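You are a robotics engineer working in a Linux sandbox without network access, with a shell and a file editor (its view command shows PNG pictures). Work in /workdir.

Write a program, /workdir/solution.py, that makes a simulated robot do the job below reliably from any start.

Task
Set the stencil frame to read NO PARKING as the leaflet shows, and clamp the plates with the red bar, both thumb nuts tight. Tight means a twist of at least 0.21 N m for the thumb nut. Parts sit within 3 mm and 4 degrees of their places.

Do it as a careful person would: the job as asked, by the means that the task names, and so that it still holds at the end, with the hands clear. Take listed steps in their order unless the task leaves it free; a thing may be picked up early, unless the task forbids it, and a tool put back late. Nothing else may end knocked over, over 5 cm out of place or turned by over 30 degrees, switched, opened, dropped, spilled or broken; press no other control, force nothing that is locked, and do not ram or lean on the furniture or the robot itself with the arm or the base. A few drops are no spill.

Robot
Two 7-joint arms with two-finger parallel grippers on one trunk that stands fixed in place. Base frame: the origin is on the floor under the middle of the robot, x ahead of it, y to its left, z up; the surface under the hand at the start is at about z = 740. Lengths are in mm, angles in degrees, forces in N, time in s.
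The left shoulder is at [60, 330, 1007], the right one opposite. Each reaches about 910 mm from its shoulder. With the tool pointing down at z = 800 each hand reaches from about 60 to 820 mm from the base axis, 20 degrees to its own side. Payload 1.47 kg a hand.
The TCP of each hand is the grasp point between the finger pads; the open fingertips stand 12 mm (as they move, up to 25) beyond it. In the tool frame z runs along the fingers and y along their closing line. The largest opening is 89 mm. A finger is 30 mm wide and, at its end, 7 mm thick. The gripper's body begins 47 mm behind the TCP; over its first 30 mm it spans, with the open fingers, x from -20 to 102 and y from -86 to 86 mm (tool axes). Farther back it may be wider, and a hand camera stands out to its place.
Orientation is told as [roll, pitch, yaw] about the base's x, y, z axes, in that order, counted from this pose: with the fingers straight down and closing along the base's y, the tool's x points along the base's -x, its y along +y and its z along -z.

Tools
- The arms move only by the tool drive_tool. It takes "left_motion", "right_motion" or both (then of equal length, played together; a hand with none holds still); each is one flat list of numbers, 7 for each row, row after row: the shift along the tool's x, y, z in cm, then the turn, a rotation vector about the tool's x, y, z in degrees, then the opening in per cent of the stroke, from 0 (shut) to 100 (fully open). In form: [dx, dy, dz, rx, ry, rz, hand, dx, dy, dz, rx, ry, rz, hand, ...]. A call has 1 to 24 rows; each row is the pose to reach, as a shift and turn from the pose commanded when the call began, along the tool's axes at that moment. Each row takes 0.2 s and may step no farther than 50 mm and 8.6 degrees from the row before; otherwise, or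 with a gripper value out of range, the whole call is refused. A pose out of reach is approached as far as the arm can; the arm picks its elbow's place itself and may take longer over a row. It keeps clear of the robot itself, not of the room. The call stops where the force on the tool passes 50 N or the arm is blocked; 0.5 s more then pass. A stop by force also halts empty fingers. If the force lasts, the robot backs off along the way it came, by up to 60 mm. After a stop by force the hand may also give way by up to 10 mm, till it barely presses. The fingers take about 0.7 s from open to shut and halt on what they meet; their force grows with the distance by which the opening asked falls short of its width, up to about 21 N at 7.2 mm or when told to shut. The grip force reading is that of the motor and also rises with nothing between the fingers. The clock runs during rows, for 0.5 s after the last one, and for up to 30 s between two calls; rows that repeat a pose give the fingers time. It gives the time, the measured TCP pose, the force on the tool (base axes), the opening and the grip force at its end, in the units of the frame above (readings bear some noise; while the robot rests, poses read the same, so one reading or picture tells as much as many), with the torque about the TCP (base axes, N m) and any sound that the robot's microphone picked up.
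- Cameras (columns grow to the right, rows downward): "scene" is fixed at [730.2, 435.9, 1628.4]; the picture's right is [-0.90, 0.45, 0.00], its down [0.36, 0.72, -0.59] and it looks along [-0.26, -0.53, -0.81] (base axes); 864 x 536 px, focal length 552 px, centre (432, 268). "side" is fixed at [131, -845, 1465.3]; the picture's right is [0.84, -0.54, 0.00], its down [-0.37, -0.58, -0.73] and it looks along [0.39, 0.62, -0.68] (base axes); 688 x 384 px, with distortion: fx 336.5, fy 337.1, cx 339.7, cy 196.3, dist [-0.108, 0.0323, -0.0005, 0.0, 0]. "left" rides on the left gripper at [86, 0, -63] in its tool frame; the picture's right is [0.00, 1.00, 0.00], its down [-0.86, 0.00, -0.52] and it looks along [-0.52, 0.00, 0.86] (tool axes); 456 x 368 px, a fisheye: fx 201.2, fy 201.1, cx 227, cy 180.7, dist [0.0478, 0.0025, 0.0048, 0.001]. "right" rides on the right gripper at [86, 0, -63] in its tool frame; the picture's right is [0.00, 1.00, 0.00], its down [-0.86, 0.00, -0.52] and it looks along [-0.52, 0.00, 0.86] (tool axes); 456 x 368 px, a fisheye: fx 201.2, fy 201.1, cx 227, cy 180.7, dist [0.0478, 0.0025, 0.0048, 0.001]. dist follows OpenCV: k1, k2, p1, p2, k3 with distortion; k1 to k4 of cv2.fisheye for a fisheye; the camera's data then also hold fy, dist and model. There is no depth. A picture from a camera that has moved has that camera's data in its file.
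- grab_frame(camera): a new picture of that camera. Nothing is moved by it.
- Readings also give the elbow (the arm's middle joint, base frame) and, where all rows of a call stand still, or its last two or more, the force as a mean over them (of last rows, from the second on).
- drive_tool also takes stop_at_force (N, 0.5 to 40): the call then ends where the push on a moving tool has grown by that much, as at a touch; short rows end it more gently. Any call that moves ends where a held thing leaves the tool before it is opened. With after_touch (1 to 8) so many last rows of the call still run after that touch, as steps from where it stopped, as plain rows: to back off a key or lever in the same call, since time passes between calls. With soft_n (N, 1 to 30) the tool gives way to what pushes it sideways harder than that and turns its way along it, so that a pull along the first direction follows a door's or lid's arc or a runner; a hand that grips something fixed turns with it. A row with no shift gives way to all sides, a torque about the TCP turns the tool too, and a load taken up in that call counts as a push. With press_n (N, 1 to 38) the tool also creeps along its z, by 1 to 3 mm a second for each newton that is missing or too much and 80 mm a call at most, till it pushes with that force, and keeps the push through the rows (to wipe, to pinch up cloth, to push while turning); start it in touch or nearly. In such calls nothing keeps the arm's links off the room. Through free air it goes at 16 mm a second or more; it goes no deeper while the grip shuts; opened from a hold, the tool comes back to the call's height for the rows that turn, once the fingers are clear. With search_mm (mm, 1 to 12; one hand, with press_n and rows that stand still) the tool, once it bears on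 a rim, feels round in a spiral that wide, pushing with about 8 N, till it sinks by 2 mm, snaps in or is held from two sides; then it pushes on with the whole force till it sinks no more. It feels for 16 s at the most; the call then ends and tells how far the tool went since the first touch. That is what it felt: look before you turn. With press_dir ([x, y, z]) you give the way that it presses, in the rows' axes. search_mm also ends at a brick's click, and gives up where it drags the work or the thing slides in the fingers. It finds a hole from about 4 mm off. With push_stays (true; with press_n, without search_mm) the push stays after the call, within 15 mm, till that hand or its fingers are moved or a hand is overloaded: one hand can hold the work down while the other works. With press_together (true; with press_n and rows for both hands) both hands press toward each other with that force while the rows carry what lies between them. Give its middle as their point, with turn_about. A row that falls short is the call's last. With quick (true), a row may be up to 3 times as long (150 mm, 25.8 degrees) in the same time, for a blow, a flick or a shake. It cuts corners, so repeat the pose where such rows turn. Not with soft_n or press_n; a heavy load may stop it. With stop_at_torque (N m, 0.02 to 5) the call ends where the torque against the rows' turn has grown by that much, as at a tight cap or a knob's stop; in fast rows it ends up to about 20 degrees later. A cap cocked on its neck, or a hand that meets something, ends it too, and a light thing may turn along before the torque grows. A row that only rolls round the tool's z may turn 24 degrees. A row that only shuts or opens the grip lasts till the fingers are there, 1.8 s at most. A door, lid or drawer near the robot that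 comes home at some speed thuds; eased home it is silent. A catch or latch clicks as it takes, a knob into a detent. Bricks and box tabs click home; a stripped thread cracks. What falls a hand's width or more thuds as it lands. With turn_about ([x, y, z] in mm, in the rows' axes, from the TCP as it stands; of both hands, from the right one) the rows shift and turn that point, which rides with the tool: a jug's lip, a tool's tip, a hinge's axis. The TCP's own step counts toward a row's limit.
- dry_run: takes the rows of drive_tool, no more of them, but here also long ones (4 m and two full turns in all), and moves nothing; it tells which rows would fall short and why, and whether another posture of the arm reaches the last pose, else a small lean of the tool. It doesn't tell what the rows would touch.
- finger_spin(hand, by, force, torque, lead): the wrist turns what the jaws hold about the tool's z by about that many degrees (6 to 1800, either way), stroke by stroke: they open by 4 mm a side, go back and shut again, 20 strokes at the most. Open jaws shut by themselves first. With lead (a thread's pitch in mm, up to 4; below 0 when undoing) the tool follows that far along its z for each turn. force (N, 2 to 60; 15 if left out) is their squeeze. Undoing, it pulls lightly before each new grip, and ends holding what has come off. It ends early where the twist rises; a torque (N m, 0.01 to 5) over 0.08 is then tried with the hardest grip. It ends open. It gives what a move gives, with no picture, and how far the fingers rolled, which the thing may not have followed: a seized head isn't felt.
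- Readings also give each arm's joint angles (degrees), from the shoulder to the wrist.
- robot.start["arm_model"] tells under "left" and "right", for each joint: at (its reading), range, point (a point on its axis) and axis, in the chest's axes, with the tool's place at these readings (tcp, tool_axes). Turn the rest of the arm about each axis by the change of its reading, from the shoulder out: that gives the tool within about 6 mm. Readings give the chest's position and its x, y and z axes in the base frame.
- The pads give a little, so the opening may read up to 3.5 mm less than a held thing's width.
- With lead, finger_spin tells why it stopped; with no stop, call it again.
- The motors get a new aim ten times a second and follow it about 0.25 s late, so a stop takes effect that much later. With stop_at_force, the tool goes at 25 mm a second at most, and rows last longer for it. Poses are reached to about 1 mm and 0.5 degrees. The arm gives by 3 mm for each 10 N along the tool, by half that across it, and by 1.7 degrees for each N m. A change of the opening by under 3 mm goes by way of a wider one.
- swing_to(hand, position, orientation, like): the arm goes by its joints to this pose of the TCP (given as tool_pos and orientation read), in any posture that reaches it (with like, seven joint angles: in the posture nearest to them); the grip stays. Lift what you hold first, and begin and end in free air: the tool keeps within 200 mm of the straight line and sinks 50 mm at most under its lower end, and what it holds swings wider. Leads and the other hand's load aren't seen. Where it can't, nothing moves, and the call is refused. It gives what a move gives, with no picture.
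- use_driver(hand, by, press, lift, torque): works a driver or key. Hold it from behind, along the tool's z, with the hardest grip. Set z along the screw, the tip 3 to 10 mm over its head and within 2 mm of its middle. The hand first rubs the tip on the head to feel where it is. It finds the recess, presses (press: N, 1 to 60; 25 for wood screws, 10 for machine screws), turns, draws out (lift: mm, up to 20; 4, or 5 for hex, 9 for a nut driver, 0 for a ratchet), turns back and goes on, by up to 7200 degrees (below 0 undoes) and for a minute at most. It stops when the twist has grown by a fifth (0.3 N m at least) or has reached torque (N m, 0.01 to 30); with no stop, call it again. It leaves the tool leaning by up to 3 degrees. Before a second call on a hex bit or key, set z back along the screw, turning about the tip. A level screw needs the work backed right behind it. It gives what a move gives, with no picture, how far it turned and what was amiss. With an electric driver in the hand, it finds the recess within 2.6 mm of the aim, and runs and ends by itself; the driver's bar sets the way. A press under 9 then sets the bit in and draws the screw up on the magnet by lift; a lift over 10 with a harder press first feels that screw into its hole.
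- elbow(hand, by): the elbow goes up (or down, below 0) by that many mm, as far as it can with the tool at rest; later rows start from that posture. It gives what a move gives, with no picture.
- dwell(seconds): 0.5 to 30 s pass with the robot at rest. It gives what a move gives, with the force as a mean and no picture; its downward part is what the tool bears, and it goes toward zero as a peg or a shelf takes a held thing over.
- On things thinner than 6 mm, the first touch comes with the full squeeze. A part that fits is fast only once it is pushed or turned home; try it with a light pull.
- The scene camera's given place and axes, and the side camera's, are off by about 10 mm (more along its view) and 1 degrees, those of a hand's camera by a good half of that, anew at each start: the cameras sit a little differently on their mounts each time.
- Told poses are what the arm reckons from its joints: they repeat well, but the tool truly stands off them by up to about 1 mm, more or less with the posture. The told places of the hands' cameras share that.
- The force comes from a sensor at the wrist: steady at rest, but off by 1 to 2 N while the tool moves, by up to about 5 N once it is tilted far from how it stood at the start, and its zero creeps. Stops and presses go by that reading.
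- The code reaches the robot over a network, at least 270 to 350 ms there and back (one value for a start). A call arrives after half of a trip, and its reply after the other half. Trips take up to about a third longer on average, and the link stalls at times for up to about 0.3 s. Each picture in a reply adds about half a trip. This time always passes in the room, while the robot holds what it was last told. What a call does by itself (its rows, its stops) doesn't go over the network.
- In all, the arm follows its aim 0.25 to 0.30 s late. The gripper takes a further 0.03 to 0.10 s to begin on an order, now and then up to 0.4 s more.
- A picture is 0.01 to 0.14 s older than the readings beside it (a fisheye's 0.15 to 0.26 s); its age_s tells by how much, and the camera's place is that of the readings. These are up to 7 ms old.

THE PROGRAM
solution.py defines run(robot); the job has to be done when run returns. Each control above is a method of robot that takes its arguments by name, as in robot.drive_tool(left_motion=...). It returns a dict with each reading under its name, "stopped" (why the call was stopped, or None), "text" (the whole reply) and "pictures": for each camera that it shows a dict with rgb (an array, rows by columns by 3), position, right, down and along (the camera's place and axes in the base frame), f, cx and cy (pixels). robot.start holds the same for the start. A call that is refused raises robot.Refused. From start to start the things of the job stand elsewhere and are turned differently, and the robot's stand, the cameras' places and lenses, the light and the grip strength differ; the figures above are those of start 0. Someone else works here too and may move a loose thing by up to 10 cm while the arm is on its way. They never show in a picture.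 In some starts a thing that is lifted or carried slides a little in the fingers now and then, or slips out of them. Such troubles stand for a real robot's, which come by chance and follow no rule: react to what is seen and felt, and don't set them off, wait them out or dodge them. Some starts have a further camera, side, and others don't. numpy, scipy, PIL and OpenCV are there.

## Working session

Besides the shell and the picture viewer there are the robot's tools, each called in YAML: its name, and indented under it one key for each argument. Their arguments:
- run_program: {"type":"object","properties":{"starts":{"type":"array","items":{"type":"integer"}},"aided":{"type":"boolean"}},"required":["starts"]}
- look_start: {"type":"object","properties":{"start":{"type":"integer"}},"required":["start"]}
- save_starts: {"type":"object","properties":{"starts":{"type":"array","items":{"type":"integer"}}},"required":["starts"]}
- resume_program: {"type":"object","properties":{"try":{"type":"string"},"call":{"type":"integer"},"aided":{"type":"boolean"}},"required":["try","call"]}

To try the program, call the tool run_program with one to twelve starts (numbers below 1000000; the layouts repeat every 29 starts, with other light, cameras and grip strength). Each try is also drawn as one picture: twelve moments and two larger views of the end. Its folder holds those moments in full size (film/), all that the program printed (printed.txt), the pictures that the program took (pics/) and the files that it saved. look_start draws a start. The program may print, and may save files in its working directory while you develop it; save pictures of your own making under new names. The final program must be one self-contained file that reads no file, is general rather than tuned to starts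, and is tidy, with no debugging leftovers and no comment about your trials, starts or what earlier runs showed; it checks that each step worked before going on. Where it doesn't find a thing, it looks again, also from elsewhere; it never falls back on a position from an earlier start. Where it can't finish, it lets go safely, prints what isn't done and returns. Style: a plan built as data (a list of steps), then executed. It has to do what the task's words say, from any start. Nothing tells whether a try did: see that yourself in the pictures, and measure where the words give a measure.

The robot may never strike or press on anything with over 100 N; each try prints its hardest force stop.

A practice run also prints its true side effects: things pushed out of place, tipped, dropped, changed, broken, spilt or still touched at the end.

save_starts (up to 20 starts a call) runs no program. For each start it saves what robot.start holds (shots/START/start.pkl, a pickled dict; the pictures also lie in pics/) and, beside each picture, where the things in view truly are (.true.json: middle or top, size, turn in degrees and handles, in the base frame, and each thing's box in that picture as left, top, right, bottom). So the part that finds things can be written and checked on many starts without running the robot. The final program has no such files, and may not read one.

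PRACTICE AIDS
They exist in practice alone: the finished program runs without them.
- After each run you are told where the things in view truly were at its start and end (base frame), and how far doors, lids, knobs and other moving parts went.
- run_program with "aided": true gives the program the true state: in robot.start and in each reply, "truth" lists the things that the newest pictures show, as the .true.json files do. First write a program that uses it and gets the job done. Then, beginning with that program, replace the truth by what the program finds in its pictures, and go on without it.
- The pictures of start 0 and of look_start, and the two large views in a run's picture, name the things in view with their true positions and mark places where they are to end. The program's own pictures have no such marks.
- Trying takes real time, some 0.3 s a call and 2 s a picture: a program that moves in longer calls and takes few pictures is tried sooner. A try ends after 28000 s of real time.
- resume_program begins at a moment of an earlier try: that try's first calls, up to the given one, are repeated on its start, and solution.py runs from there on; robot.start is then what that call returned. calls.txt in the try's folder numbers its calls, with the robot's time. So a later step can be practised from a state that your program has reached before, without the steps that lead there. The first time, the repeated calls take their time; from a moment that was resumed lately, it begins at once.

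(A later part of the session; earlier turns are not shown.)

```bash
cd /workdir; sed -n 1,345p src/a_see.py
```

```text
"""Set the stencil frame to NO PARKING and clamp the plates with the red bar and its two thumb nuts.

The parts are found by fitting their edges to pictures of the hand cameras, which are first
calibrated on the frame. PLAN, at the end of the file, lists the leaflet's steps; each is carried
out, checked and, if need be, tried again. Lengths are in mm, angles in degrees, poses are 4 x 4.
"""
from contextlib import suppress
from dataclasses import dataclass, field, replace
from itertools import combinations, product

import cv2
import numpy as np
from numpy.linalg import inv, norm
from scipy.ndimage import gaussian_filter1d
from scipy.optimize import least_squares
from scipy.spatial.transform import Rotation


# ---------------------------------------------------------------------------------------- geometry

POINT = np.zeros((1, 4))  # a ball of no size at a pose's origin


def pose(shift=(0, 0, 0), turn=(0, 0, 0)):
    """The pose with this origin and this rotation vector."""
    result = np.eye(4)
    result[:3, :3] = Rotation.from_rotvec(turn, degrees=True).as_matrix()
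    result[:3, 3] = shift
    return result


def offset(first, second):
    """Shift and rotation vector that lead from one pose to another, in the first one's axes."""
    step = inv(first) @ second
    return np.r_[step[:3, 3], Rotation.from_matrix(step[:3, :3]).as_rotvec(degrees=True)]


def between(first, second, share):
    step = share * offset(first, second)
    return first @ pose(step[:3], step[3:])


def placed(where, points):
    return np.asarray(points, float) @ where[:3, :3].T + where[:3, 3]


def raised(where, height):
    return pose((0, 0, height)) @ where


def on_table(x, y, yaw):
    return pose((x, y, TABLE), (0, 0, yaw))


def yaw_of(where):
    return np.degrees(np.arctan2(where[1, 0], where[0, 0]))


def tilt_of(where):
    return np.degrees(np.arctan2(norm(where[:2, 2]), where[2, 2]))


def laid_flat(where):
    return on_table(*where[:2, 3], yaw_of(where))


def apart(first, second):
    """The distance between two poses as seen from above."""
    return norm(first[:2, 3] - second[:2, 3])


def unit(vectors):
    return vectors / (norm(vectors, axis=-1, keepdims=True) + 1e-12)


def corners(boxes):
    return np.array([corner for box in boxes for corner in product(*box)], float)


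def clearance(where, balls, obstacles):
    """The least gap between balls (x, y, z, radius) that ride with a pose and the boxes of (pose, boxes) pairs."""
    gap = np.inf
    for origin, boxes in obstacles:
        centres = placed(inv(origin) @ where, balls[:, :3])[:, None]
        low, high = np.moveaxis(np.array(boxes, float), 2, 0)
        gap = min(gap, np.min(norm(centres - np.clip(centres, low, high), axis=2) - balls[:, 3:]))
    return gap


def rays_hit(eye, points, boxes, length=1.0):
    """Which rays from the eye through the points meet a box, within so many times their length."""
    hit = np.zeros(len(points), bool)
    way = points - eye
    way[np.abs(way) < 1e-9] = 1e-9
    for box in boxes:
        low, high = (np.array(box, float).T - eye)[:, None] / way
        enter, leave = np.minimum(low, high).max(1), np.maximum(low, high).min(1)
        hit |= (enter < leave) & (leave > 0) & (enter < length)
    return hit


# ------------------------------------------------------------------------------------------- parts
# A part's origin is the middle of its underside. On plates and frame, x runs along the text and
# y towards the letters' tops. Boxes are given by their ranges in x, y and z.

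TABLE = 740.0
TEXT = "NO PARKING"
POCKET_PITCH = 51.0
POCKET_FLOOR = 4.5
RIM_TOP = 11.0
STUD_X, STUD_Y, STUD_TOP = 271.0, -34.3, 36.0
SHEET = 2.0
TAB_Y = 43.5
BAR_HEIGHT = 16.0
THREAD_PITCH = 1.0
KNOB = pose((0, 0, 12.4))  # the middle of a nut's blue knob
TOPPLED = 22.0  # a nut that is tilted less than this settles upright
LEAFLET_SLOPE = 62.0

GREY, BRASS, RED, BLUE = range(4)

O_HALF = [(2, 27.5), (5, 27.5), (12, 20.5), (12, -9), (5, -16), (2, -16)]
O_OTHER_HALF = [(-x, y) for x, y in O_HALF]
STEM = [(-12, -17), (-12, 29)]
BOWL = [(-3, 27.5), (6, 27.5), (12, 21.5), (12, 10), (6, 4), (-3, 4)]
STROKES = {
    " ": [],
    "N": [STEM, [(-10, 28), (10, -16)], [(12, -17), (12, 29)]],
    "O": [O_HALF[1:-1], O_OTHER_HALF[1:-1]],
    "P": [STEM, BOWL],
    "A": [[(-12, -17), (-0.5, 29)], [(5, 15), (12, -17)], [(0, -5), (8, -5)]],
    "R": [STEM, BOWL, [(3, 1), (11.5, -17)]],
    "K": [STEM, [(-3, 8), (10.5, 29)], [(-1, 9), (11.5, -17)]],
    "I": [[(0, -16), (0, 27.5)], [(-6.5, 27.5), (6.5, 27.5)], [(-6.5, -16), (6.5, -16)]],
    "G": [O_OTHER_HALF[1:-1], [(4, 27.5), (6, 27.5), (11, 21.5)], [(6, 3), (12, 3), (12, -9), (5, -16)]],
}


def edge_points(points, tangent, falling, colour, faces=((0, 0, 0), (0, 0, 0))):
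    """Rows of: point, tangent, the way in which the colour falls off, two face normals, colour.

    Points with face normals count only while they lie on the part's outline."""
    columns = [points, tangent, falling, *faces, [colour]]
    return np.hstack([np.broadcast_to(c, (len(points), np.shape(c)[-1])) for c in columns]).astype(float)


def line(start, end, spacing, *rest):
    start, end = np.array(start, float), np.array(end, float)
    count = int(norm(end - start) / spacing)
    share = (np.arange(count) + 1.0) / (count + 1)
    return edge_points(start + share[:, None] * (end - start), unit(end - start), *rest)


def circle(centre, radius, sense, colour, cap=None):
    angle = np.radians(np.arange(0, 360, 11.25))
    out = np.c_[np.cos(angle), np.sin(angle), 0 * angle]
    faces = [(out, (0, 0, cap))] if cap else []
    return edge_points(centre + radius * out, np.cross(out, (0, 0, 1)), sense * out, colour, *faces)


def outline(box, colour):
    """The twelve edges of a box."""
    edges = []
    for (a, b), i, j in product(combinations(range(3), 2), (0, 1), (0, 1)):
        ends = np.array(box, float).T
        ends[:, a], ends[:, b] = box[a][i], box[b][j]
        faces = np.eye(3)[a] * (2 * i - 1), np.eye(3)[b] * (2 * j - 1)
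        edges.append(line(*ends, 3.5 + norm(ends[1] - ends[0]) / 100, faces[0] + faces[1], colour, faces))
    return edges


def pocket(index):
    """Where the plate for this letter of the text belongs in the frame."""
    return pose(((index - (len(TEXT) - 1) / 2) * POCKET_PITCH, 0, POCKET_FLOOR))


def stud(side):
    """The top of the stud at the start (-1) or the end (1) of the text."""
    return pose((side * STUD_X, STUD_Y, STUD_TOP))


class Shape:
    def __init__(self, boxes, edges, screens=None):
        self.boxes = boxes
        self.edges = np.vstack(edges)
        self.screens = boxes if screens is None else screens  # what may hide its own edges


PLATE_BOXES = [((-23.6, 23.6), (-45.1, 45.1), (1.2, SHEET)), ((-19.5, 19.5), (42, 45), (SHEET, 20))]
BAR_BOX = ((-286, 286), (-9, 9), (0, BAR_HEIGHT))
BAR_SEAT = pose((0, STUD_Y, POCKET_FLOOR + SHEET))
HANDLES = [(sorted((side * 266, side * 284)), (-8, 40), (POCKET_FLOOR, 23)) for side in (-1, 1)]
STUDS = [((x - 3, x + 3), (STUD_Y - 3, STUD_Y + 3), (POCKET_FLOOR, STUD_TOP)) for x in (-STUD_X, STUD_X)]
DIVIDERS = [((x - 1.2, x + 1.2), (-23, 46), (POCKET_FLOOR, RIM_TOP)) for x in POCKET_PITCH * np.arange(-5, 6)]


def assembly(fitted):
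    """The frame with these parts in it: plates by their place in the text, and "bar"."""
    clamped = "bar" in fitted
    front = -20 if clamped else -45
    edges = [line((-289, 51.3, RIM_TOP), (289, 51.3, RIM_TOP), 8, (0, 1, 0), GREY)]
    edges += [line((x, front, POCKET_FLOOR), (x, 45, POCKET_FLOOR), 3, (x, 0, 0), GREY) for x in (-289, 289)]
    screens = HANDLES + STUDS + DIVIDERS
    if clamped:
        screens.append(BAR_BOX + BAR_SEAT[:3, 3:])
        edges += outline(screens[-1], RED)
    else:
        edges += [line((-289, y, RIM_TOP), (289, y, RIM_TOP), 12, (0, y + 50, 0), GREY) for y in (-51.3, -47.6)]
    for index in range(len(TEXT)):
        if index in fitted:
            screens.append(PLATE_BOXES[1] + pocket(index)[:3, 3:])
            for x in PLATE_BOXES[0][0]:
                edges.append(line(*placed(pocket(index), [(x, front, 1.6), (x, 40, 1.6)]), 8, (x, 0, 0), BRASS))
        else:
            window = placed(pocket(index), [(-20.5, -24.2, 0), (20.5, -24.2, 0), (20.5, 36, 0), (-20.5, 36, 0)])
            for start, end in zip(window, np.roll(window, -1, 0)):
                edges.append(line(start, end, 7, np.cross((0, 0, 1), end - start), GREY))
    return Shape([((-289, 289), (-53, 53), (0, RIM_TOP))] + HANDLES + STUDS, edges, screens)


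FRAME = assembly(())
PLATE = Shape(PLATE_BOXES, [edge for box in PLATE_BOXES for edge in outline(box, BRASS)])
BAR = Shape([BAR_BOX], outline(BAR_BOX, RED) + [circle((x, 0, BAR_HEIGHT), 4, -1, RED) for x in (-STUD_X, STUD_X)], [])
NUT = Shape([((-14, 14), (-14, 14), (0, 18))],
            [circle((0, 0, 18), 5.5, -1, BLUE), circle((0, 0, 17.5), 13.3, 1, BLUE, cap=1),
             circle((0, 0, 6.3), 13.3, 1, BLUE, cap=-1)], [])
# The leaflet's origin is the middle of its lower edge; y runs up the sheet and z out of it.
LEAFLET = Shape([((-210, 210), (0, 297), (-3, 0))],
                [line((-210, 0, 0), (210, 0, 0), 15, (0, -1, 0), GREY)]
                + [line((x, 0, 0), (x, 200, 0), 10, (x, 0, 0), GREY) for x in (-210, 210)], [])


# ------------------------------------------------------------------------------------------ seeing

CAMERA_MOUNT = pose((86.15, 0, -62.7), (0, -31.13, 0)) @ pose(turn=(0, 0, 90))

# How far a fit may stray from its first guess: along and about the part's x, y and z.
NUDGED = (3, 3, 0.7, 0.15, 0.15, 0.5)
SEATED = (3, 3, 0.5, 0.5, 1, 2)
LYING = (20, 20, 0.3, 0.15, 0.15, 20)
UNCALIBRATED = (20, 20, 10, 1.5, 1.5, 5)
ANYHOW = (20, 20, 15, 15, 15, 20)
MOUNTED = (20, 20, 20, 2, 2, 2)


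def fingertip(opening):
    """How far the fingertips stand beyond the TCP."""
    return np.interp(opening, (0, 26, 40, 65, 89), (25, 25, 24, 20, 12.5))


def hand_boxes(opening):
    """What of the hand shows in its own camera, in the tool's axes."""
    tip, half = fingertip(opening), opening / 2
    boxes = [((-45, 45), (-90, 90), (-150, -45))]
    for side in (-1, 1):
        for inner, outer, width, back in ((-0.5, 9, 16, -1), (-0.5, 17, 17, 16), (-3, 45, 20, 44)):
            across = sorted((side * (half + inner), side * (half + outer)))
            boxes.append(((-width, width), across, (-60, tip - back)))
    return boxes


def balanced(rgb):
    """A hand's picture freed of its colour cast, and brightened if it is dark."""
    body = np.median(np.array_split(rgb[-12:], 3, axis=1)[1], axis=(0, 1))  # the gripper's grey body
    patches = cv2.blur(rgb, (5, 5))[::4, ::4].reshape(-1, 3)
    shades = patches / (body + 1)
    grey = patches[(shades.min(1) > np.maximum(0.17, 0.7 * shades.max(1))) & (patches.max(1) < 240)]
    return rgb / np.median(grey / grey[:, 1:2], axis=0) * max(1, 60 / np.median(grey[:, 1]))


class View:
    """A picture from a hand's fisheye camera."""

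    def __init__(self, picture, arm):
        self.arm = arm
        self.hand = hand_boxes(arm.opening)
        self.focal = np.array([picture["f"], picture["fy"]])
        self.centre = np.array([picture["cx"], picture["cy"]])
        self.lens = np.r_[np.asarray(picture["dist"])[::-1], 1.0]
        axes = Rotation.from_matrix(np.c_[picture["right"], picture["down"], picture["along"]])
        self.tool = between(arm.pose, pose(picture["position"], axes.as_rotvec(degrees=True)) @ inv(CAMERA_MOUNT), 0.5)

        red, green, blue = cv2.split(balanced(np.asarray(picture["rgb"], np.float32)))
        self.colours = [np.minimum(np.minimum(red, green), blue), green - blue - 0.2 * (red - green),
                        red - green - 0.5 * (green - blue), blue - red]
        self.colours[BRASS] -= np.maximum(green - red, 0)
        self.light = np.maximum(red, blue) + 25

    @property
    def camera(self):
        return self.tool @ self.arm.mount

    def project(self, points):
        local = placed(inv(self.camera), points)
        aside = norm(local[..., :2], axis=-1, keepdims=True) + 1e-9
        angle = np.arctan2(aside, local[..., 2:])
        return self.centre + self.focal * local[..., :2] / aside * angle * np.polyval(self.lens, angle ** 2)

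    def in_picture(self, pixels):
        inside = (pixels > 5) & (pixels < np.array(self.light.shape[::-1]) - 6)
        return inside.all(-1) & (norm((pixels - self.centre) / self.focal, axis=-1) < 1.09)

    def shows(self, points, screens=()):
        """Which points are in the picture and hidden by neither the hand nor a (pose, boxes) pair."""
        shown = self.in_picture(self.project(points))
        for where, boxes in [(self.tool, self.hand), *screens]:
            back = inv(where)
            shown[shown] = ~rays_hit(placed(back, self.camera[:3, 3]), placed(back, points[shown]), boxes)
        return shown

    def share(self, colour):
        """A picture of how surely each pixel has that colour, from 0 to 1."""
        return np.clip((self.colours[colour] / self.light - 0.08) / 0.14, 0, 1)

    def match_edges(self, shape, where, span, screens):
        """Seek the shape's edges within span mm of where they should be.

        Gives for each point in view: how it moves across its edge as the part moves, how many
        pixels off the edge was found, and whether it was."""
        point, tangent, falling, face_a, face_b, colour = np.hsplit(shape.edges, [3, 6, 9, 12, 15])
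        eye = placed(inv(where), self.camera[:3, 3])
        sight = unit(eye - point)
        across = unit(np.cross(tangent, sight))
        across *= np.sign((across * falling).sum(1, keepdims=True))
        turning = (face_a * sight).sum(1) * (face_b * sight).sum(1) < 0
        keep = np.where(face_a.any(1), turning & ~rays_hit(eye, point + 1.5 * across, shape.screens, 2.0),
                        ~rays_hit(eye, point - across, shape.screens))
        keep &= ~rays_hit(eye, point + 0.2 * across, shape.screens)
        keep &= (sight @ where[2, :3] > 0.4) & self.shows(placed(where, point), screens)
        for other, boxes in screens:
            if boxes is shape.boxes:  # no edge shows against another part of the same kind
                step = inv(other) @ where
                keep &= ~rays_hit(placed(step, eye), placed(step, point + 1.5 * across), boxes, np.inf)
        if not keep.any():
            return np.zeros((0, 6)), np.zeros(0), np.zeros(0, bool)
        point, tangent, across, colour = point[keep], tangent[keep], across[keep], colour[keep, 0]

        pixel = self.project(placed(where, point))
        along = unit(self.project(placed(where, point + 0.1 * tangent)) - pixel)
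        normal = along[:, ::-1] * (1, -1)
        scale = 10 * ((self.project(placed(where, point + 0.1 * across)) - pixel) * normal).sum(1, keepdims=True)
        normal, scale = normal * np.sign(scale), np.abs(scale)
        reach = np.maximum(span * scale, 2.0)
        steps = np.arange(-np.ceil(reach.max()) - 2.5, np.ceil(reach.max()) + 2.6, 0.25)
        profile = np.zeros((len(point), len(steps)))
```

```bash
cd /workdir; sed -n 345,675p src/a_see.py
```

```text
        profile = np.zeros((len(point), len(steps)))
        for which in np.unique(colour):
            rows = colour == which
            for beside in (-1.5, -0.5, 0.5, 1.5):
                grid = (pixel + beside * along)[rows, None] + steps[:, None] * normal[rows, None]
                profile[rows] += sample(self.colours[int(which)], grid) / 4

        slope = -gaussian_filter1d(profile, 2.5, axis=1, order=1)
        peaks = (slope >= np.roll(slope, 1, 1)) & (slope >= np.roll(slope, -1, 1)) & (np.abs(steps) <= reach)
        rows = np.arange(len(point))
        best = 9 + np.argmax((peaks * slope * (1 - 0.4 * np.abs(steps) / reach))[:, 9:-9], axis=1)
        before, at, after = (slope[rows, best + k] for k in (-1, 0, 1))
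        miss = steps[best] + 0.125 * (before - after) / np.minimum(before - 2 * at + after, -1e-6)
        inner, outer = profile[rows, best - 8], profile[rows, best + 8]
        found = peaks[rows, best] & (inner - outer > np.maximum(9, np.where(colour == GREY, 0.12, 0.4) * inner))
        return scale * np.c_[across, np.radians(np.cross(point, across))], miss, found


def sample(image, pixels):
    return cv2.remap(image, pixels.astype(np.float32), None, cv2.INTER_LINEAR, borderMode=cv2.BORDER_REPLICATE)


@dataclass
class Fit:
    pose: np.ndarray
    support: float  # the share of the edge points in view that lie on an edge in the picture
    in_view: int = 0

    def evidence(self):
        """How many more edge points speak for the pose than against it."""
        return (2 * self.support - 1) * self.in_view


NO_FIT = Fit(np.eye(4), 0.0)


def reaches_from(span):
    """How far from the model edges are sought, round by round."""
    return span, span, span / 2, span / 4, 1.0, 1.0


def best_step(matches, reach, strayed, slack):
    """The step that best brings the matched points onto their edges, and the share that it does."""
    motion, miss, found = (np.concatenate(column) for column in zip(*matches))
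    motion, miss, step = motion[found], miss[found], np.zeros(len(slack))
    if found.sum() < 12:
        return step, 0.0
    firmness, scale = 1 / np.square(slack), norm(motion[:, :3], axis=1)
    for narrowing in (1, 2, 3, 5, 8):
        tolerance = np.maximum(0.3, scale * reach / narrowing)
        weighted = motion.T * 6 / (1 + ((miss - motion @ step) / tolerance) ** 2) ** 2
        step = np.linalg.solve(weighted @ motion + np.diag(firmness), weighted @ miss - firmness * strayed)
    return step, np.sum(np.abs(miss - motion @ step) < 0.4 + 0.6 * scale) / len(found)


def fit(shape, guess, views, slack, span=6.0, screens=()):
    """Move the shape from the guessed pose till its edges lie on those in the pictures."""
    where = guess
    for reach in reaches_from(span):
        matches = [view.match_edges(shape, where, reach, screens) for view in views]
        step, support = best_step(matches, reach, offset(guess, where), slack)
        if not support:
            return Fit(guess, 0.0)
        where = where @ pose(step[:3], step[3:])
    return Fit(where, support, sum(len(found) for _, _, found in matches))


def best_of(fits):
    return max(fits, key=lambda found: found.support, default=NO_FIT)


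class TopView:
    """A level grid in front of the robot, on which pictures are laid and searched for patterns."""
    CELL = 3.0

    def __init__(self, height, near=None, radius=0):
        low, high = ((120, -900), (1080, 900)) if near is None else (near[:2, 3] - radius, near[:2, 3] + radius)
        x, y = np.meshgrid(*(np.arange(a, b, self.CELL) for a, b in zip(low, high)))
        self.points = np.dstack([x, y, np.full_like(x, TABLE + height)])

    def lay(self, views, image_of, screens=()):
        """The mean of what the views show of each cell; steep, close views count most."""
        total, weights = np.zeros((2, *self.points.shape[:2]), np.float32)
        coarse = self.points[1::3, 1::3]
        for view in views:
            sight = view.camera[:3, 3] - coarse
            weight = view.shows(coarse.reshape(-1, 3), screens).reshape(coarse.shape[:2]) * unit(sight)[..., 2] ** 6
            weight = cv2.resize(weight, total.shape[::-1], interpolation=cv2.INTER_NEAREST)
            total += weight * sample(image_of(view), view.project(self.points))
            weights += weight
        return total / np.maximum(weights, 1e-9), weights > 0.003

    def search(self, image, pattern, yaws, count, spacing):
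        """The poses at which the image is most like the pattern, best first.

        The pattern is painted from rectangles (x range, y range, 1 for high or -1 for low)."""
        half = int(max(np.hypot(np.abs(xs).max(), np.abs(ys).max()) for xs, ys, _ in pattern) / self.CELL) + 1
        cells = self.CELL * np.dstack(np.meshgrid(*[np.arange(-half, half + 1)] * 2))
        score, best_yaw = np.full(image.shape, -1, np.float32), np.zeros(image.shape)
        for yaw in yaws:
            x, y = np.moveaxis(cells @ pose(turn=(0, 0, yaw))[:2, :2], 2, 0)
            paint = np.zeros(x.shape, np.float32)
            for xs, ys, value in pattern:
                paint[(x > xs[0]) & (x < xs[1]) & (y > ys[0]) & (y < ys[1])] = value
            paint /= np.where(paint > 0, np.sum(paint > 0), np.sum(paint < 0))
            match = cv2.filter2D(image.astype(np.float32), -1, paint, borderType=cv2.BORDER_CONSTANT)
            best_yaw[match > score] = yaw
            score = np.maximum(score, match)
        places = []
        while len(places) < count and score.max() > 0.12:
            cell = np.unravel_index(score.argmax(), score.shape)
            places.append(on_table(*self.points[cell][:2], best_yaw[cell]))
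            score[norm(self.points - self.points[cell], axis=2) < spacing] = -1
        return places


def find_frame(view, slack, near=None, fitted=(), screens=()):
    """The frame: light metal round ten dark windows, with the studs' rail the wider one."""
    top, shape = TopView(POCKET_FLOOR, near, 420), assembly(fitted)
    grey, shown = top.lay([view], lambda v: 40 * np.log(cv2.blur(v.colours[GREY], (2, 2)) + 10))
    ground = cv2.medianBlur(np.where(shown, grey, np.percentile(grey[shown], 40)).astype(np.uint8), 71)
    pattern = [((-304, 304), (-66, 66), -1), ((-289, 289), (-52, 52), 1)]
    for index in range(len(TEXT)):
        x = pocket(index)[0, 3]
        pattern.append(((x - 23, x + 23), (-45, 45), -1) if index in fitted else ((x - 20, x + 20), (-24, 36), -1))
    yaws = np.arange(0, 180, 2) if near is None else yaw_of(near) + np.arange(-20, 21, 2)
    metal = shown * np.clip((grey - ground) / 16, 0, 1)
    guesses = [guess for half_turn in ((0, 180) if near is None else (0,))
               for guess in top.search(metal, pattern, yaws + half_turn, 3, 30)]
    rough = max((fit(shape, guess, [view], slack, span, screens) for guess in guesses for span in (4, 10)),
                key=Fit.evidence, default=NO_FIT)
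    shifted = [rough.pose @ pose((shift, 0, 0)) for shift in POCKET_PITCH * np.arange(-2.4, 2.5, 0.2)]
    return max((fit(shape, guess, [view], slack, 5, screens) for guess in shifted), key=Fit.evidence)


def find_leaflet(views):
    """The leaflet: a white sheet that rises from the dark table."""
    top = TopView(0)
    grey, shown = top.lay(views, lambda view: view.colours[GREY])
    white = shown * (np.clip(grey / np.percentile(grey[shown], 35) - 1.2, 0, 1) - 0.5)
    pattern = [((-250, 250), (-30, 20), -1), ((-210, 210), (0, 40), 1)]
    guesses = top.search(white, pattern, np.arange(-135, -44, 3), 6, 60)
    return best_of(fit(LEAFLET, guess @ pose((0, 0, 2), (LEAFLET_SLOPE, 0, 0)), views, (20, 20, 20, 2, 5, 5), 15)
                   for guess in guesses)


def stencil(letter):
    """The letter's cut-out as a picture over LETTER_GRID."""
    fine = np.zeros(8 * np.array(LETTER_GRID.shape[:2]), np.uint8)
    for stroke in STROKES[letter]:
        cv2.polylines(fine, [np.int32((stroke - LETTER_GRID[0, 0, :2]) * 4 + 4)], False, 255, 25)
    return cv2.GaussianBlur(fine, (0, 0), 4)[4::8, 4::8].ravel() / 255


LETTER_GRID = np.dstack(np.meshgrid(np.arange(-19.0, 20, 2), np.arange(-37.0, 38, 2), SHEET))
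STENCILS = {letter: stencil(letter) for letter in STROKES}


def read_letter(where, views, screens):
    """The letter cut into the plate at this pose, and how like its stencil it looks, up to 1."""
    points = placed(where, LETTER_GRID).reshape(-1, 3)
    total, weights = np.zeros((2, len(points)))
    for view in views:
        sight = view.camera[:3, 3] - where[:3, 3]
        sharpness = (max(0.0, sight @ where[:3, 2]) * 1e4 / norm(sight) ** 3) ** 2
        weight = sharpness * view.shows(points, [(where, PLATE_BOXES[1:]), *screens])
        if weight.any():
            brass = sample(view.colours[BRASS], view.project(points)[None])[0]
            total += weight * np.clip(1 - brass / max(5.0, np.percentile(brass[weight > 0], 70)), 0, 1)
            weights += weight
    shown = weights > 0
    if shown.mean() < 0.6:
        return None, 0.0
    cut = total[shown] / weights[shown]
    x, y, _ = LETTER_GRID.reshape(-1, 3)[shown].T / 30
    shading = np.column_stack([x ** i * y ** j for i in range(3) for j in range(4 - i)])
    columns = np.column_stack([cut] + [cutout[shown] for cutout in STENCILS.values()])
    cut, *cutouts = (columns - shading @ np.linalg.lstsq(shading, columns, rcond=None)[0]).T
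    likeness = dict(zip(STENCILS, unit(np.array(cutouts)) @ unit(cut)))
    likeness[" "] = 1 - 7 * np.abs(cut).mean()
    return max(likeness.items(), key=lambda item: item[1])


def pocket_shows(letter, goal, views, screens):
    """Whether the plate with this letter lies at this pose, and not shifted onto a divider or a rim."""
    guesses = [goal @ pose((0, 4 * side, 3 * abs(side)), (4 * side, 0, 0)) for side in (0, 1, -1)]
    found = best_of(fit(PLATE, guess, views, SEATED, 3, screens) for guess in guesses)
    return (found.support > 0.68 and np.all(np.abs(offset(goal, found.pose)[:2]) < (1.9, 2.3))
            and read_letter(found.pose, views, screens)[0] == letter)


def loose_fits(shape, guess, views, screens, span=6.0):
    """Fits of a loose part: as lying flat and, less readily believed, as lying askew on something."""
    height = guess[2, 3] - TABLE
    flat = fit(shape, raised(laid_flat(guess), height * (height > 3)), views, LYING, span, screens)
    askew = [best_of(fit(shape, start, views, ANYHOW, reach, screens) for reach in (2.5, 5, 9))
             for start in (guess, flat.pose) if flat.support < 0.93]
    return [flat] + [Fit(found.pose, found.support - 0.1) for found in askew
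                     if -3 < placed(found.pose, corners(shape.boxes))[:, 2].min() - TABLE < 26]


def knob_picture(where, eye, points):
    """How blue a nut at this pose looks from the eye through a grid of points."""
    back = inv(where)
    eye, way = placed(back, eye), (points - eye) @ back[:3, :3].T + 1e-9
    nearest = -(way[..., :2] @ eye[:2]) / np.square(way[..., :2]).sum(-1)

    def disc(radius, *faces):
        reach = np.clip(nearest, *np.sort([(face - eye[2]) / way[..., 2] for face in faces], axis=0))
        return np.clip(0.5 + radius - norm(eye[:2] + reach[..., None] * way[..., :2], axis=-1), 0, 1)

    brass = disc(5.4, 18, 18) if eye[2] > 7 else disc(8, 0, 7)
    return cv2.GaussianBlur(disc(14, 6.6, 18.2) * (1 - brass), (0, 0), 1)


def tipped(nut, axis):
    """This pose of a nut, tipped about its knob the shortest way onto an axis."""
    turn = Rotation.align_vectors(axis @ nut[:3, :3], (0, 0, 1))[0]
    return nut @ KNOB @ pose(turn=turn.as_rotvec(degrees=True)) @ inv(KNOB)


def match_knob(guess, views, screens):
    """The nut that lies about here, in whatever attitude its blue patch in the pictures calls for."""
    middle, patches = (guess @ KNOB)[:3, 3], []
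    for view in views:
        eye = view.camera[:3, 3]
        points = middle + np.dstack(np.mgrid[-36:37, -36:37]) @ np.linalg.svd([middle - eye])[2][1:]
        blue = sample(view.colours[BLUE] / view.light, view.project(points))
        blue = cv2.GaussianBlur(np.clip(3 * blue / max(0.25, np.percentile(blue, 97)) - 1.2, 0, 1), (0, 0), 1)
        shown = view.shows(points.reshape(-1, 3), screens).reshape(blue.shape)
        patches.append((eye, points, shown, blue[shown]))
    seen = np.concatenate([blue for *_, blue in patches])
    if seen.sum() < 150:
        return NO_FIT

    def posed(values):
        return pose(values[:3]) @ tipped(guess, values[3:])

    def misses(values):
        where = posed(values)
        drawn = np.concatenate([knob_picture(where, eye, points)[shown] for eye, points, shown, _ in patches])
        return np.r_[drawn - seen, values[2] / 8, norm(values[3:]) - 20]

    axes = [axis for axis in product((-1, 0, 1), repeat=3) if np.count_nonzero(axis) % 2]
    best = min((least_squares(misses, np.r_[0, 0, 0, 20 * unit(axis)], ftol=1e-3, max_nfev=25) for axis in axes),
               key=lambda result: result.cost)
    return Fit(posed(best.x), 1 - np.abs(best.fun[:-2]).sum() / seen.sum())


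@dataclass(eq=False)
class Part:
    name: str  # a plate's letter, "bar" or "nut"
    shape: Shape
    pose: np.ndarray
    failed: list = field(default_factory=list)  # the kinds of grasp that did not get it from where it lies

    def is_toppled_nut(self):
        return self.shape is NUT and tilt_of(self.pose) > TOPPLED


def identify_plate(guess, views, screens):
    """The plate that lies about here, either way round, or None."""
    readings = []
    for half_turn in (0, 180):
        for found in loose_fits(PLATE, guess @ pose(turn=(0, 0, half_turn)), views, screens):
            letter, likeness = read_letter(found.pose, views, screens)
            if found.support > 0.55 and likeness > 0.65:
                readings.append((found.support + likeness, Part(letter, PLATE, found.pose)))
    return max(readings, key=lambda reading: reading[0], default=(0, None))[1]


def identify_nut(guess, views, screens):
    """The nut that stands or lies about here, be it on the table, the plates or the bar, or None."""
    foot = tipped(guess, (0, 0, 1))
    sight = (views[0].camera - foot @ KNOB)[:3, 3]
    perches = [pose(sight * (TABLE + BAR_SEAT[2, 3] + rise - foot[2, 3]) / sight[2]) @ foot for rise in (0, BAR_HEIGHT)]
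    guesses = [guess] + [perch for perch in perches if clearance(perch, POINT, screens) < 8]
    upright = best_of(found for guess in guesses for found in loose_fits(NUT, guess, views, screens))
    toppled = match_knob(guess, views, screens) if upright.support < 0.7 else NO_FIT
    found = toppled if toppled.support > 0.65 and tilt_of(toppled.pose) > TOPPLED else upright
    where = pose(((found.pose - guess) @ KNOB)[:3, 3]) @ tipped(guess, found.pose[:3, 2])
    return Part("nut", NUT, where) if found.support > 0.6 else None


def identify_bar(guess, views, screens):
    found = best_of(loose_fits(BAR, guess, views, screens))
    return Part("bar", BAR, found.pose) if found.support > 0.55 else None


IDENTIFY = {PLATE: identify_plate, NUT: identify_nut, BAR: identify_bar}


def closest(views, shape, where, screens):
    """The three views that show a part at this pose from closest by."""
    marks = placed(raised(where, 23 if shape is NUT else 0), corners(shape.boxes))  # a nut may stand on the bar
    showing = [view for view in views if view.shows(marks, screens).mean() > 0.5]
    return sorted(showing, key=lambda view: norm(view.camera[:3, 3] - where[:3, 3]))[:3]


def parts_at(guesses, shape, spacing, views, screens):
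    """The parts of this shape that are found about these poses, each of them once."""
    parts = []
    for guess in guesses:
        readings = (IDENTIFY[shape](guess, [view], screens) for view in closest(views, shape, guess, screens))
        part = next(filter(None, readings), None)
        if part and all(apart(part.pose, other.pose) > spacing for other in parts):
            parts.append(part)
    return parts


def find_plates(views, screens, near=None):
    top = TopView(SHEET, near, 250)
    brass, _ = top.lay(views, lambda view: view.share(BRASS), screens)
    pattern = [((-32, 32), (-54, 54), -1), ((-23.5, 23.5), (-45, 45), 1), ((-15, 15), (-30, 30), 0)]
    return parts_at(top.search(brass, pattern, range(0, 180, 6), 20, 44), PLATE, 35, views, screens)


def find_bar(views, screens):
    top = TopView(BAR_HEIGHT - 3)
    red, _ = top.lay(views, lambda view: view.share(RED))
    pattern = [((-330, 330), (-25, 25), -1), ((-286, 286), (-11, 11), 1)]
    found = best_of(found for guess in top.search(red, pattern, np.arange(0, 180, 1.5), 1, 50)
                    for found in loose_fits(BAR, guess, views, screens, 12))
    return [Part("bar", BAR, found.pose)] if found.support > 0.3 else []


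def find_nuts(views, screens, near=None):
    top = TopView(14, near, 250)
    blue, _ = top.lay(views, lambda view: view.share(BLUE))
    pattern = [((-26, 26), (-26, 26), -1), ((-19, 19), (-19, 19), 0), ((-13, 13), (-13, 13), 1)]
    return parts_at(top.search(blue, pattern, [0], 5, 26), NUT, 20, views, screens)
```

```bash
cd /workdir; cat src/b_move.py; cat dev/lv.py; cat dev/mk.sh; cat dev/t62.py
```

```text
def rough_mount(arm, sightings):
    """The camera mount and frame pose with which these (tool, frame in the camera's axes) pairs agree."""
    first = sightings[0][0] @ CAMERA_MOUNT @ sightings[0][1]
    marks = corners([((-50, 100, 190, 280), (-45, 45), (POCKET_FLOOR,))])
    marks[:, 0] *= np.sign(arm.side * first[1, 0])

    def poses(values):
        return CAMERA_MOUNT @ pose(values[:3], values[3:6]), on_table(*values[6:])

    def misses(values):
        mount, frame = poses(values)
        gaps = [unit(placed(inv(tool @ mount) @ frame, marks)) - unit(placed(seen, marks)) for tool, seen in sightings]
        return np.r_[200 * np.ravel(gaps), values[:6] / MOUNTED]

    return poses(least_squares(misses, np.r_[np.zeros(6), first[:2, 3], yaw_of(first)], loss="soft_l1").x)


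def fit_mount(arm, views, mount, guess):
    """Move the frame and the camera's mount together till the frame's edges fit all the views."""
    arm.mount, frame = mount, guess
    for reach in reaches_from(4.0):
        matches = []
        for view in views:
            motion, miss, found = view.match_edges(FRAME, frame, reach, ())
            seen = inv(view.camera) @ frame
            lever = np.column_stack([offset(pose(way[:3], way[3:]) @ seen, seen) for way in np.eye(6) / 100]) * 100
            matches.append((np.c_[motion, motion @ lever], miss, found))
        strayed = np.r_[offset(guess, frame), offset(CAMERA_MOUNT, arm.mount)]
        step, support = best_step(matches, reach, strayed, 0.4 * np.r_[LYING, MOUNTED])
        frame, arm.mount = frame @ pose(step[:3], step[3:6]), arm.mount @ pose(step[6:9], step[9:])
    return Fit(frame, support), arm.mount


def calibrate(arm, views, near):
    """Set the arm's camera mount from views of the frame, which lies about here; gives its pose."""
    guesses = [near @ pose(shift) for shift in product(range(-20, 21, 10), (-12, 0, 12), [0])]
    sightings = []
    for view in views:
        found = best_of(fit(FRAME, guess, [view], UNCALIBRATED, 8) for guess in guesses)
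        sightings.append((view.tool, inv(view.camera) @ found.pose))
    trials = [fit_mount(arm, views, *rough_mount(arm, pair)) for pair in combinations(sightings, 2)]
    found, arm.mount = max(trials, key=lambda trial: trial[0].support)
    return Fit(laid_flat(found.pose), found.support)


# ------------------------------------------------------------------------------------------ moving

DOWN = pose(turn=(0, 180, 0))
FULL_OPENING = 88.9
WRIST_BEHIND, WRIST_ASIDE = 246.7, 76.0
STRETCH_RANGE = (135.0, 638.0)
WINDING_RANGE = (25.0, 335.0)
ROWS_PER_CALL = 24
TOUCH = 4.0


class Trouble(Exception):
    """A step did not go as it should."""


def require(condition, complaint):
    if not condition:
        raise Trouble(complaint)


def hand_balls(opening):
    """The hand as balls (x, y, z, radius) in the tool's axes."""
    tip, half = fingertip(opening), opening / 2
    balls = [(84, 0, -68, 24), (50, 0, -90, 30), (0, 0, -140, 65), (0, 0, -WRIST_BEHIND, 70)]
    for side in (-1, 1):
        balls += [(x, side * (half + 3.5), tip - 3.5, 3.5) for x in (-11, -4, 4, 11)]
        balls += [(0, side * (half + 6), tip - 32, 16), (0, side * (half + 22), -38, 26), (0, side * 35, -88, 42)]
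    return np.array(balls)


def paced(curve, step=42.0, turn=7.6):
    """One pose for each row along curve(0) to curve(1), starting and ending gently."""
    shares = np.linspace(0, 1, 121)
    poses = [curve(share) for share in shares]
    steps = np.array([offset(a, b) for a, b in zip(poses, poses[1:])])
    effort = np.r_[0, np.cumsum(np.maximum(norm(steps[:, :3], axis=1) / step, norm(steps[:, 3:], axis=1) / turn))]
    speeds = np.r_[0.5, np.ones(int(effort[-1])), 0.5]
    return [curve(share) for share in np.interp(np.cumsum(speeds) / speeds.sum() * effort[-1], effort, shares)]


class Arm:
    """What is known of one arm, and what it can reach.

    A stance is a tool pose as: azimuth about the shoulder, distance from it, height, winding of the
    wrist, and lean as a rotation vector. Moves between stances keep the joints within their ranges."""

    def __init__(self, name, side, start):
        self.name, self.side = name, side
        self.shoulder = np.array(start["chest position"]) + np.array([60, side * 330, 0]) @ start["chest axes"]
        self.mount = CAMERA_MOUNT
        self.fell_short = False
        self.read(start)
        self.aim, self.grip = self.pose, self.opening

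    def read(self, reply):
        turn = Rotation.from_euler("xyz", reply[f"{self.name}_orientation"], degrees=True)
        self.pose = pose(reply[f"{self.name}_tool_pos"], turn.as_rotvec(degrees=True)) @ DOWN
        self.opening = reply[f"{self.name}_opening"]
        self.joints = reply[f"{self.name}_joint angles"]

    def holds_something(self):
        return self.grip == 0 and self.opening > 1

    def rows(self, path):
        hand = min(100, 100 * self.grip / FULL_OPENING)
        return np.ravel([[*offset(self.aim, where) / (10, 10, 10, 1, 1, 1), hand] for where in path]).tolist()

    def reckon_aim(self, path, stopped):
        """Keep track of the commanded pose, drawing it to the measured one so that it cannot drift."""
        aims = path[-1:]
        if stopped:
            aims = [between(a, b, share) for a, b in zip([self.aim, *path], path) for share in np.linspace(0, 1, 21)]
        aim = min(aims, key=lambda where: norm(offset(where, self.pose)))
        self.aim = between(aim, self.pose, 0.15) if norm(offset(aim, self.pose)) < 4 else self.pose

    def stance(self, where):
        x, y, _ = where[:3, 3] - self.shoulder
        azimuth = np.degrees(np.arctan2(y, x))
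        yaw = np.degrees(np.arctan2(-where[0, 1], where[1, 1]))
        lean = offset(pose(turn=(0, 0, yaw)), where @ DOWN)[3:]
        return np.r_[azimuth, np.hypot(x, y), where[2, 3], self.side * (yaw - azimuth) % 360, lean]

    def pose_at(self, azimuth, distance, height, winding, *lean):
        x, y = self.shoulder[:2] + distance * pose(turn=(0, 0, azimuth))[:2, 0]
        return pose((x, y, height), (0, 0, azimuth + self.side * winding)) @ pose(turn=lean or (0, 0, 0)) @ DOWN

    def upright(self, place, winding):
        return self.pose_at(*self.stance(pose(place) @ DOWN)[:3], winding)

    def wrist(self, where):
        """Where the wrist stands from the shoulder with the tool at this pose: along its z, and across."""
        x, y, z = placed(inv(where), self.shoulder)
        return -z - WRIST_BEHIND, np.hypot(x, y) - WRIST_ASIDE

    def stretch(self, where):
        return np.hypot(*self.wrist(where))

    def wrist_bend(self, where):
        """The angle between forearm and tool; the arm steers badly where it is near zero."""
        along, across = self.wrist(where)
        forearm = np.interp(self.stretch(where), (200, 360, 520, 640), (70, 62, 46, 24))
        return np.degrees(np.arctan2(across, along)) - forearm

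    def reaches(self, where):
        return (STRETCH_RANGE[0] < self.stretch(where) < STRETCH_RANGE[1]
                and WINDING_RANGE[0] < self.stance(where)[3] < WINDING_RANGE[1])


class Hands:
    """The robot's two arms, and the calls that move them."""

    def __init__(self, robot):
        self.robot = robot
        self.arms = [Arm("left", 1, robot.start), Arm("right", -1, robot.start)]

    def call(self, control, **arguments):
        try:
            reply = getattr(self.robot, control)(**arguments)
        except self.robot.Refused as refusal:
            raise Trouble(f"{control} was refused: {refusal}") from refusal
        for arm in self.arms:
            arm.read(reply)
        return reply

    def look(self, arm):
        return View(self.robot.grab_frame(camera=arm.name)["pictures"][arm.name], arm)

    def drive(self, paths, **options):
        """Lead each arm through its list of poses, all in step; gives why they stopped, if they did."""
        for first in range(0, max(map(len, paths.values())), ROWS_PER_CALL):
            legs = {arm: path[first:first + ROWS_PER_CALL] for arm, path in paths.items()}
            motions = {f"{arm.name}_motion": arm.rows(leg) for arm, leg in legs.items()}
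            stopped = self.call("drive_tool", **motions, **options)["stopped"]
            for arm, leg in legs.items():
                arm.reckon_aim(leg, stopped)
            if stopped:
                return stopped
        return None

    def follow(self, paths):
        """Drive through free air, and check that the arms arrive."""
        stopped = self.drive(paths)
        require(not stopped, f"the move was stopped: {stopped}")
        for arm, path in paths.items():
            if norm(offset(arm.pose, path[-1])) > 6:
                arm.fell_short = True
                raise Trouble(f"the {arm.name} arm fell short")

    def move(self, targets, step=25.0):
        """Go straight to nearby poses."""
        starts = {arm: arm.aim for arm in targets}
        ways = np.array([offset(starts[arm], target) for arm, target in targets.items()])
        count = 1 + int(max(norm(ways[:, :3], axis=1).max() / step, norm(ways[:, 3:], axis=1).max() / 6))
        shares = np.arange(1, count + 1) / count
        self.follow({arm: [between(starts[arm], target, share) for share in shares] for arm, target in targets.items()})

    def lift(self, arms, height):
        self.move({arm: raised(arm.aim, height) for arm in arms}, step=16.0)

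    def lower(self, targets, step=2.0, force=TOUCH):
        """Sink plumb onto the targets, slowly; gives whether something was touched on the way."""
        drop = max(arm.pose[2, 3] - target[2, 3] for arm, target in targets.items())
        heights = np.linspace(drop, 0, int(np.clip(drop / step + 2, 2, ROWS_PER_CALL - 1)))
        paths = {arm: [between(arm.aim, raised(target, drop), 0.5)] + [raised(target, height) for height in heights]
                 for arm, target in targets.items()}
        return bool(self.drive(paths, stop_at_force=force))

    def wiggle(self, arms, radius):
        """Go round in a level spiral and back to its middle."""
        spiral = [pose(pose(turn=(0, 0, 1080 * share))[:3, 0] * radius * share) for share in np.linspace(0, 1, 46)]
        self.drive({arm: [step @ arm.aim for step in spiral] + [arm.aim] * 2 for arm in arms})

    def press(self, arm, **search):
        """Press down lightly; with search_mm, feel round till the held thing sinks."""
        self.drive({arm: [arm.aim] * 8}, press_n=8, **search)
        arm.aim = arm.pose

    def spin(self, arm, angle, torque):
        """Screw in what is between the fingers; gives whether the twist rose to the torque."""
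        reply = self.call("finger_spin", hand=arm.name, by=float(angle), torque=torque, lead=THREAD_PITCH)
        arm.aim, arm.grip = arm.pose, arm.opening
        return "rose to the torque" in (reply["stopped"] or "")

    def set_grip(self, arms, opening):
        for arm in arms:
            arm.grip = opening
        self.call("drive_tool", **{f"{arm.name}_motion": arm.rows([arm.aim] * 2) for arm in arms})

    def swing(self, arm, target):
        """Go by the joints, ending with the elbow up."""
        azimuth, _, _, winding = arm.stance(target)[:4]
        turn = Rotation.from_matrix((target @ DOWN)[:3, :3]).as_euler("xyz", degrees=True)
        reply = self.call("swing_to", hand=arm.name, position=target[:3, 3].tolist(), orientation=turn.tolist(),
                          like=[float(-arm.side * azimuth), 0, 0, 130, 0, 50, float(winding - 180)])
        arm.reckon_aim([target], reply["stopped"])
        require(not reply["stopped"], f"the swing was stopped: {reply['stopped']}")

    def unwind(self, arm):
        """Bring the arm back into its usual posture if it has strayed from it."""
        if arm.fell_short or arm.joints[5] < 0:  # the wrist bends the wrong way
            self.drive({arm: paced(lambda share: raised(arm.aim, share * (TABLE + 260 - arm.aim[2, 3])))})
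            self.swing(arm, arm.pose_at(0, 340, TABLE + 260, 120))
            arm.fell_short = False
        elif abs(np.prod(np.sin(np.radians(arm.joints[1:3])))) > 0.3:  # the elbow has swung aside
            self.call("elbow", hand=arm.name, by=150)

    def travel(self, arm, target, obstacles, load=()):
        """Go to a far pose, drawing the hand in on the way as far as the obstacles need."""
        balls = np.vstack([hand_balls(arm.grip), *([*point, 0] for point in load)])
        self.unwind(arm)
        self.follow({arm: self.route(arm, target, balls, obstacles)})

    @staticmethod
    def route(arm, target, balls, obstacles):
        start, end = arm.stance(arm.aim), arm.stance(target)
        start[3] += 360 * np.round((arm.joints[6] + 180 - start[3]) / 360)
        margin = min(25, *(clearance(where, balls, obstacles) - 3 for where in (arm.pose, target)))
        for rise, limit in product((0, 100, 250), (900, 600, 520, 440, 360, 290)):
            knots = np.array([start, start, end, end])
            knots[1:3, 1] = np.minimum(knots[1:3, 1], limit)
            knots[1:3, 2] += rise
            path = paced(lambda share: arm.pose_at(*(np.interp(3 * share, range(4), column) for column in knots.T)))
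            if all(clearance(where, balls, obstacles) > margin and arm.stretch(where) < STRETCH_RANGE[1] + 4
                   for where in path):
                return path
        raise Trouble(f"there is no free way for the {arm.name} hand")
import sys,pickle,glob; sys.path.insert(0,'/workdir/dev')
from prog import *
from types import SimpleNamespace as NS
np.set_printoptions(precision=2,suppress=True,linewidth=200)
SH = dict(PLATE=PLATE, BAR=BAR, NUT=NUT, FRAME=FRAME, LEAFLET=LEAFLET)
def p6(w): return np.r_[w[:3, 3], Rotation.from_matrix(w[:3, :3]).as_euler('xyz', degrees=True)]
def rundir(r): return sorted(glob.glob(f'/workdir/runs/{r}*'))[0]
def load(r): return pickle.load(open(rundir(r)+'/views.pkl','rb'))
def states(r): return pickle.load(open(rundir(r)+'/states.pkl','rb'))
def mk(e,mount=None):
    pic=dict(e['pic'],rgb=cv2.imdecode(e['pic']['rgb'],1))
    v=View(pic,NS(pose=e['pose'],opening=e['opening'],mount=e['mount'] if mount is None else mount,side=1 if e['name']=='left' else -1,name=e['name'])); v.rgb=pic['rgb']; return v
def draw(v,fits,z=2,span=1.0):
    im=cv2.resize(v.rgb[...,::-1],None,fx=z,fy=z,interpolation=cv2.INTER_CUBIC)
    for shape,where,screens in fits:
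        cap={}
        def tr(frame,ev,arg):
            if ev=='return' and frame.f_code.co_name=='match_edges': cap.update(frame.f_locals)
        sys.setprofile(tr); v.match_edges(shape,where,span,screens); sys.setprofile(None)
        if 'found' not in cap: continue
        for px,f,m,sc in zip(cap['pixel'],cap['found'],cap['miss'],cap['scale'][:,0]):
            cv2.circle(im,tuple(np.int32(((px+.5)*z-.5)*16)),20,(0,255,0) if f and abs(m)<.4+.6*sc else (255,0,255) if f else (0,0,255),-1,cv2.LINE_AA,4)
    return im
if __name__=='__main__':
    L=load(sys.argv[1]); ims=[]
    for i in sys.argv[2:]:
        e=L[int(i)]; best={}
        for f in e['fits']:
            if f[0] not in best or f[3]>=best[f[0]][3]: best[f[0]]=f
        ims.append(draw(mk(e),[(SH[f[0]],f[2],f[6]) for f in best.values()],2 if len(sys.argv)<5 else 1.5))
    if len(ims)>2:
        ims+=[0*ims[0]]*(len(ims)%2); im=np.vstack([np.hstack(ims[i:i+2]) for i in range(0,len(ims),2)])
    else: im=np.hstack(ims)
    cv2.imwrite('/workdir/v/a.png',im)
#!/bin/bash
# mk.sh final | mk.sh [resume-tuple [explore-file]]
cd /workdir
cat src/a_see.py src/b_move.py src/c_job.py > dev/prog.py
if [ "$1" = final ]; then cp dev/prog.py solution.py; else (cat dev/prog.py; sed "s/@RESUME@/${1:-None}/" dev/wrap.py; [ -n "$2" ] && cat $2) > solution.py; fi
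python3 -c "import solution" 
from lv import *
L={e['n']:e for e in load('047_start58028')}; s=states('047_start58028')[0]
for n in (230,232,251,253,258,259,298,300,305,306): print(n,p6(L[n]['pose']@DOWN))
ims=[]
for a,b in ((251,253),(259,258)):
    for n in (a,b): L[n]['opening']=34 if n<255 else 17
    vs=[mk(L[a]),mk(L[b])]; mid=(L[a]['pose'][:3,3]+L[b]['pose'][:3,3])/2; d=L[a]['pose'][:3,3]-L[b]['pose'][:3,3]
    z=740 if a==251 else 788.5
    f=best_of(fit(BAR,pose((mid[0],mid[1]+dy,z),(0,0,np.degrees(np.arctan2(d[1],d[0])))),vs,ANYHOW,sp) for dy in range(-30,31,10) for sp in (3,6))
    print(f.support,p6(f.pose),[offset(f.pose,v.tool@DOWN)[:3] for v in vs],[fit(BAR,f.pose,[v],(10,3,1,1,.3,1)).support for v in vs])
    ims+=[draw(v,[(BAR,f.pose,())],1.5,4) for v in vs]
cv2.imwrite('/workdir/v/a.png',np.vstack([np.hstack(ims[:2]),np.hstack(ims[2:])]))
```

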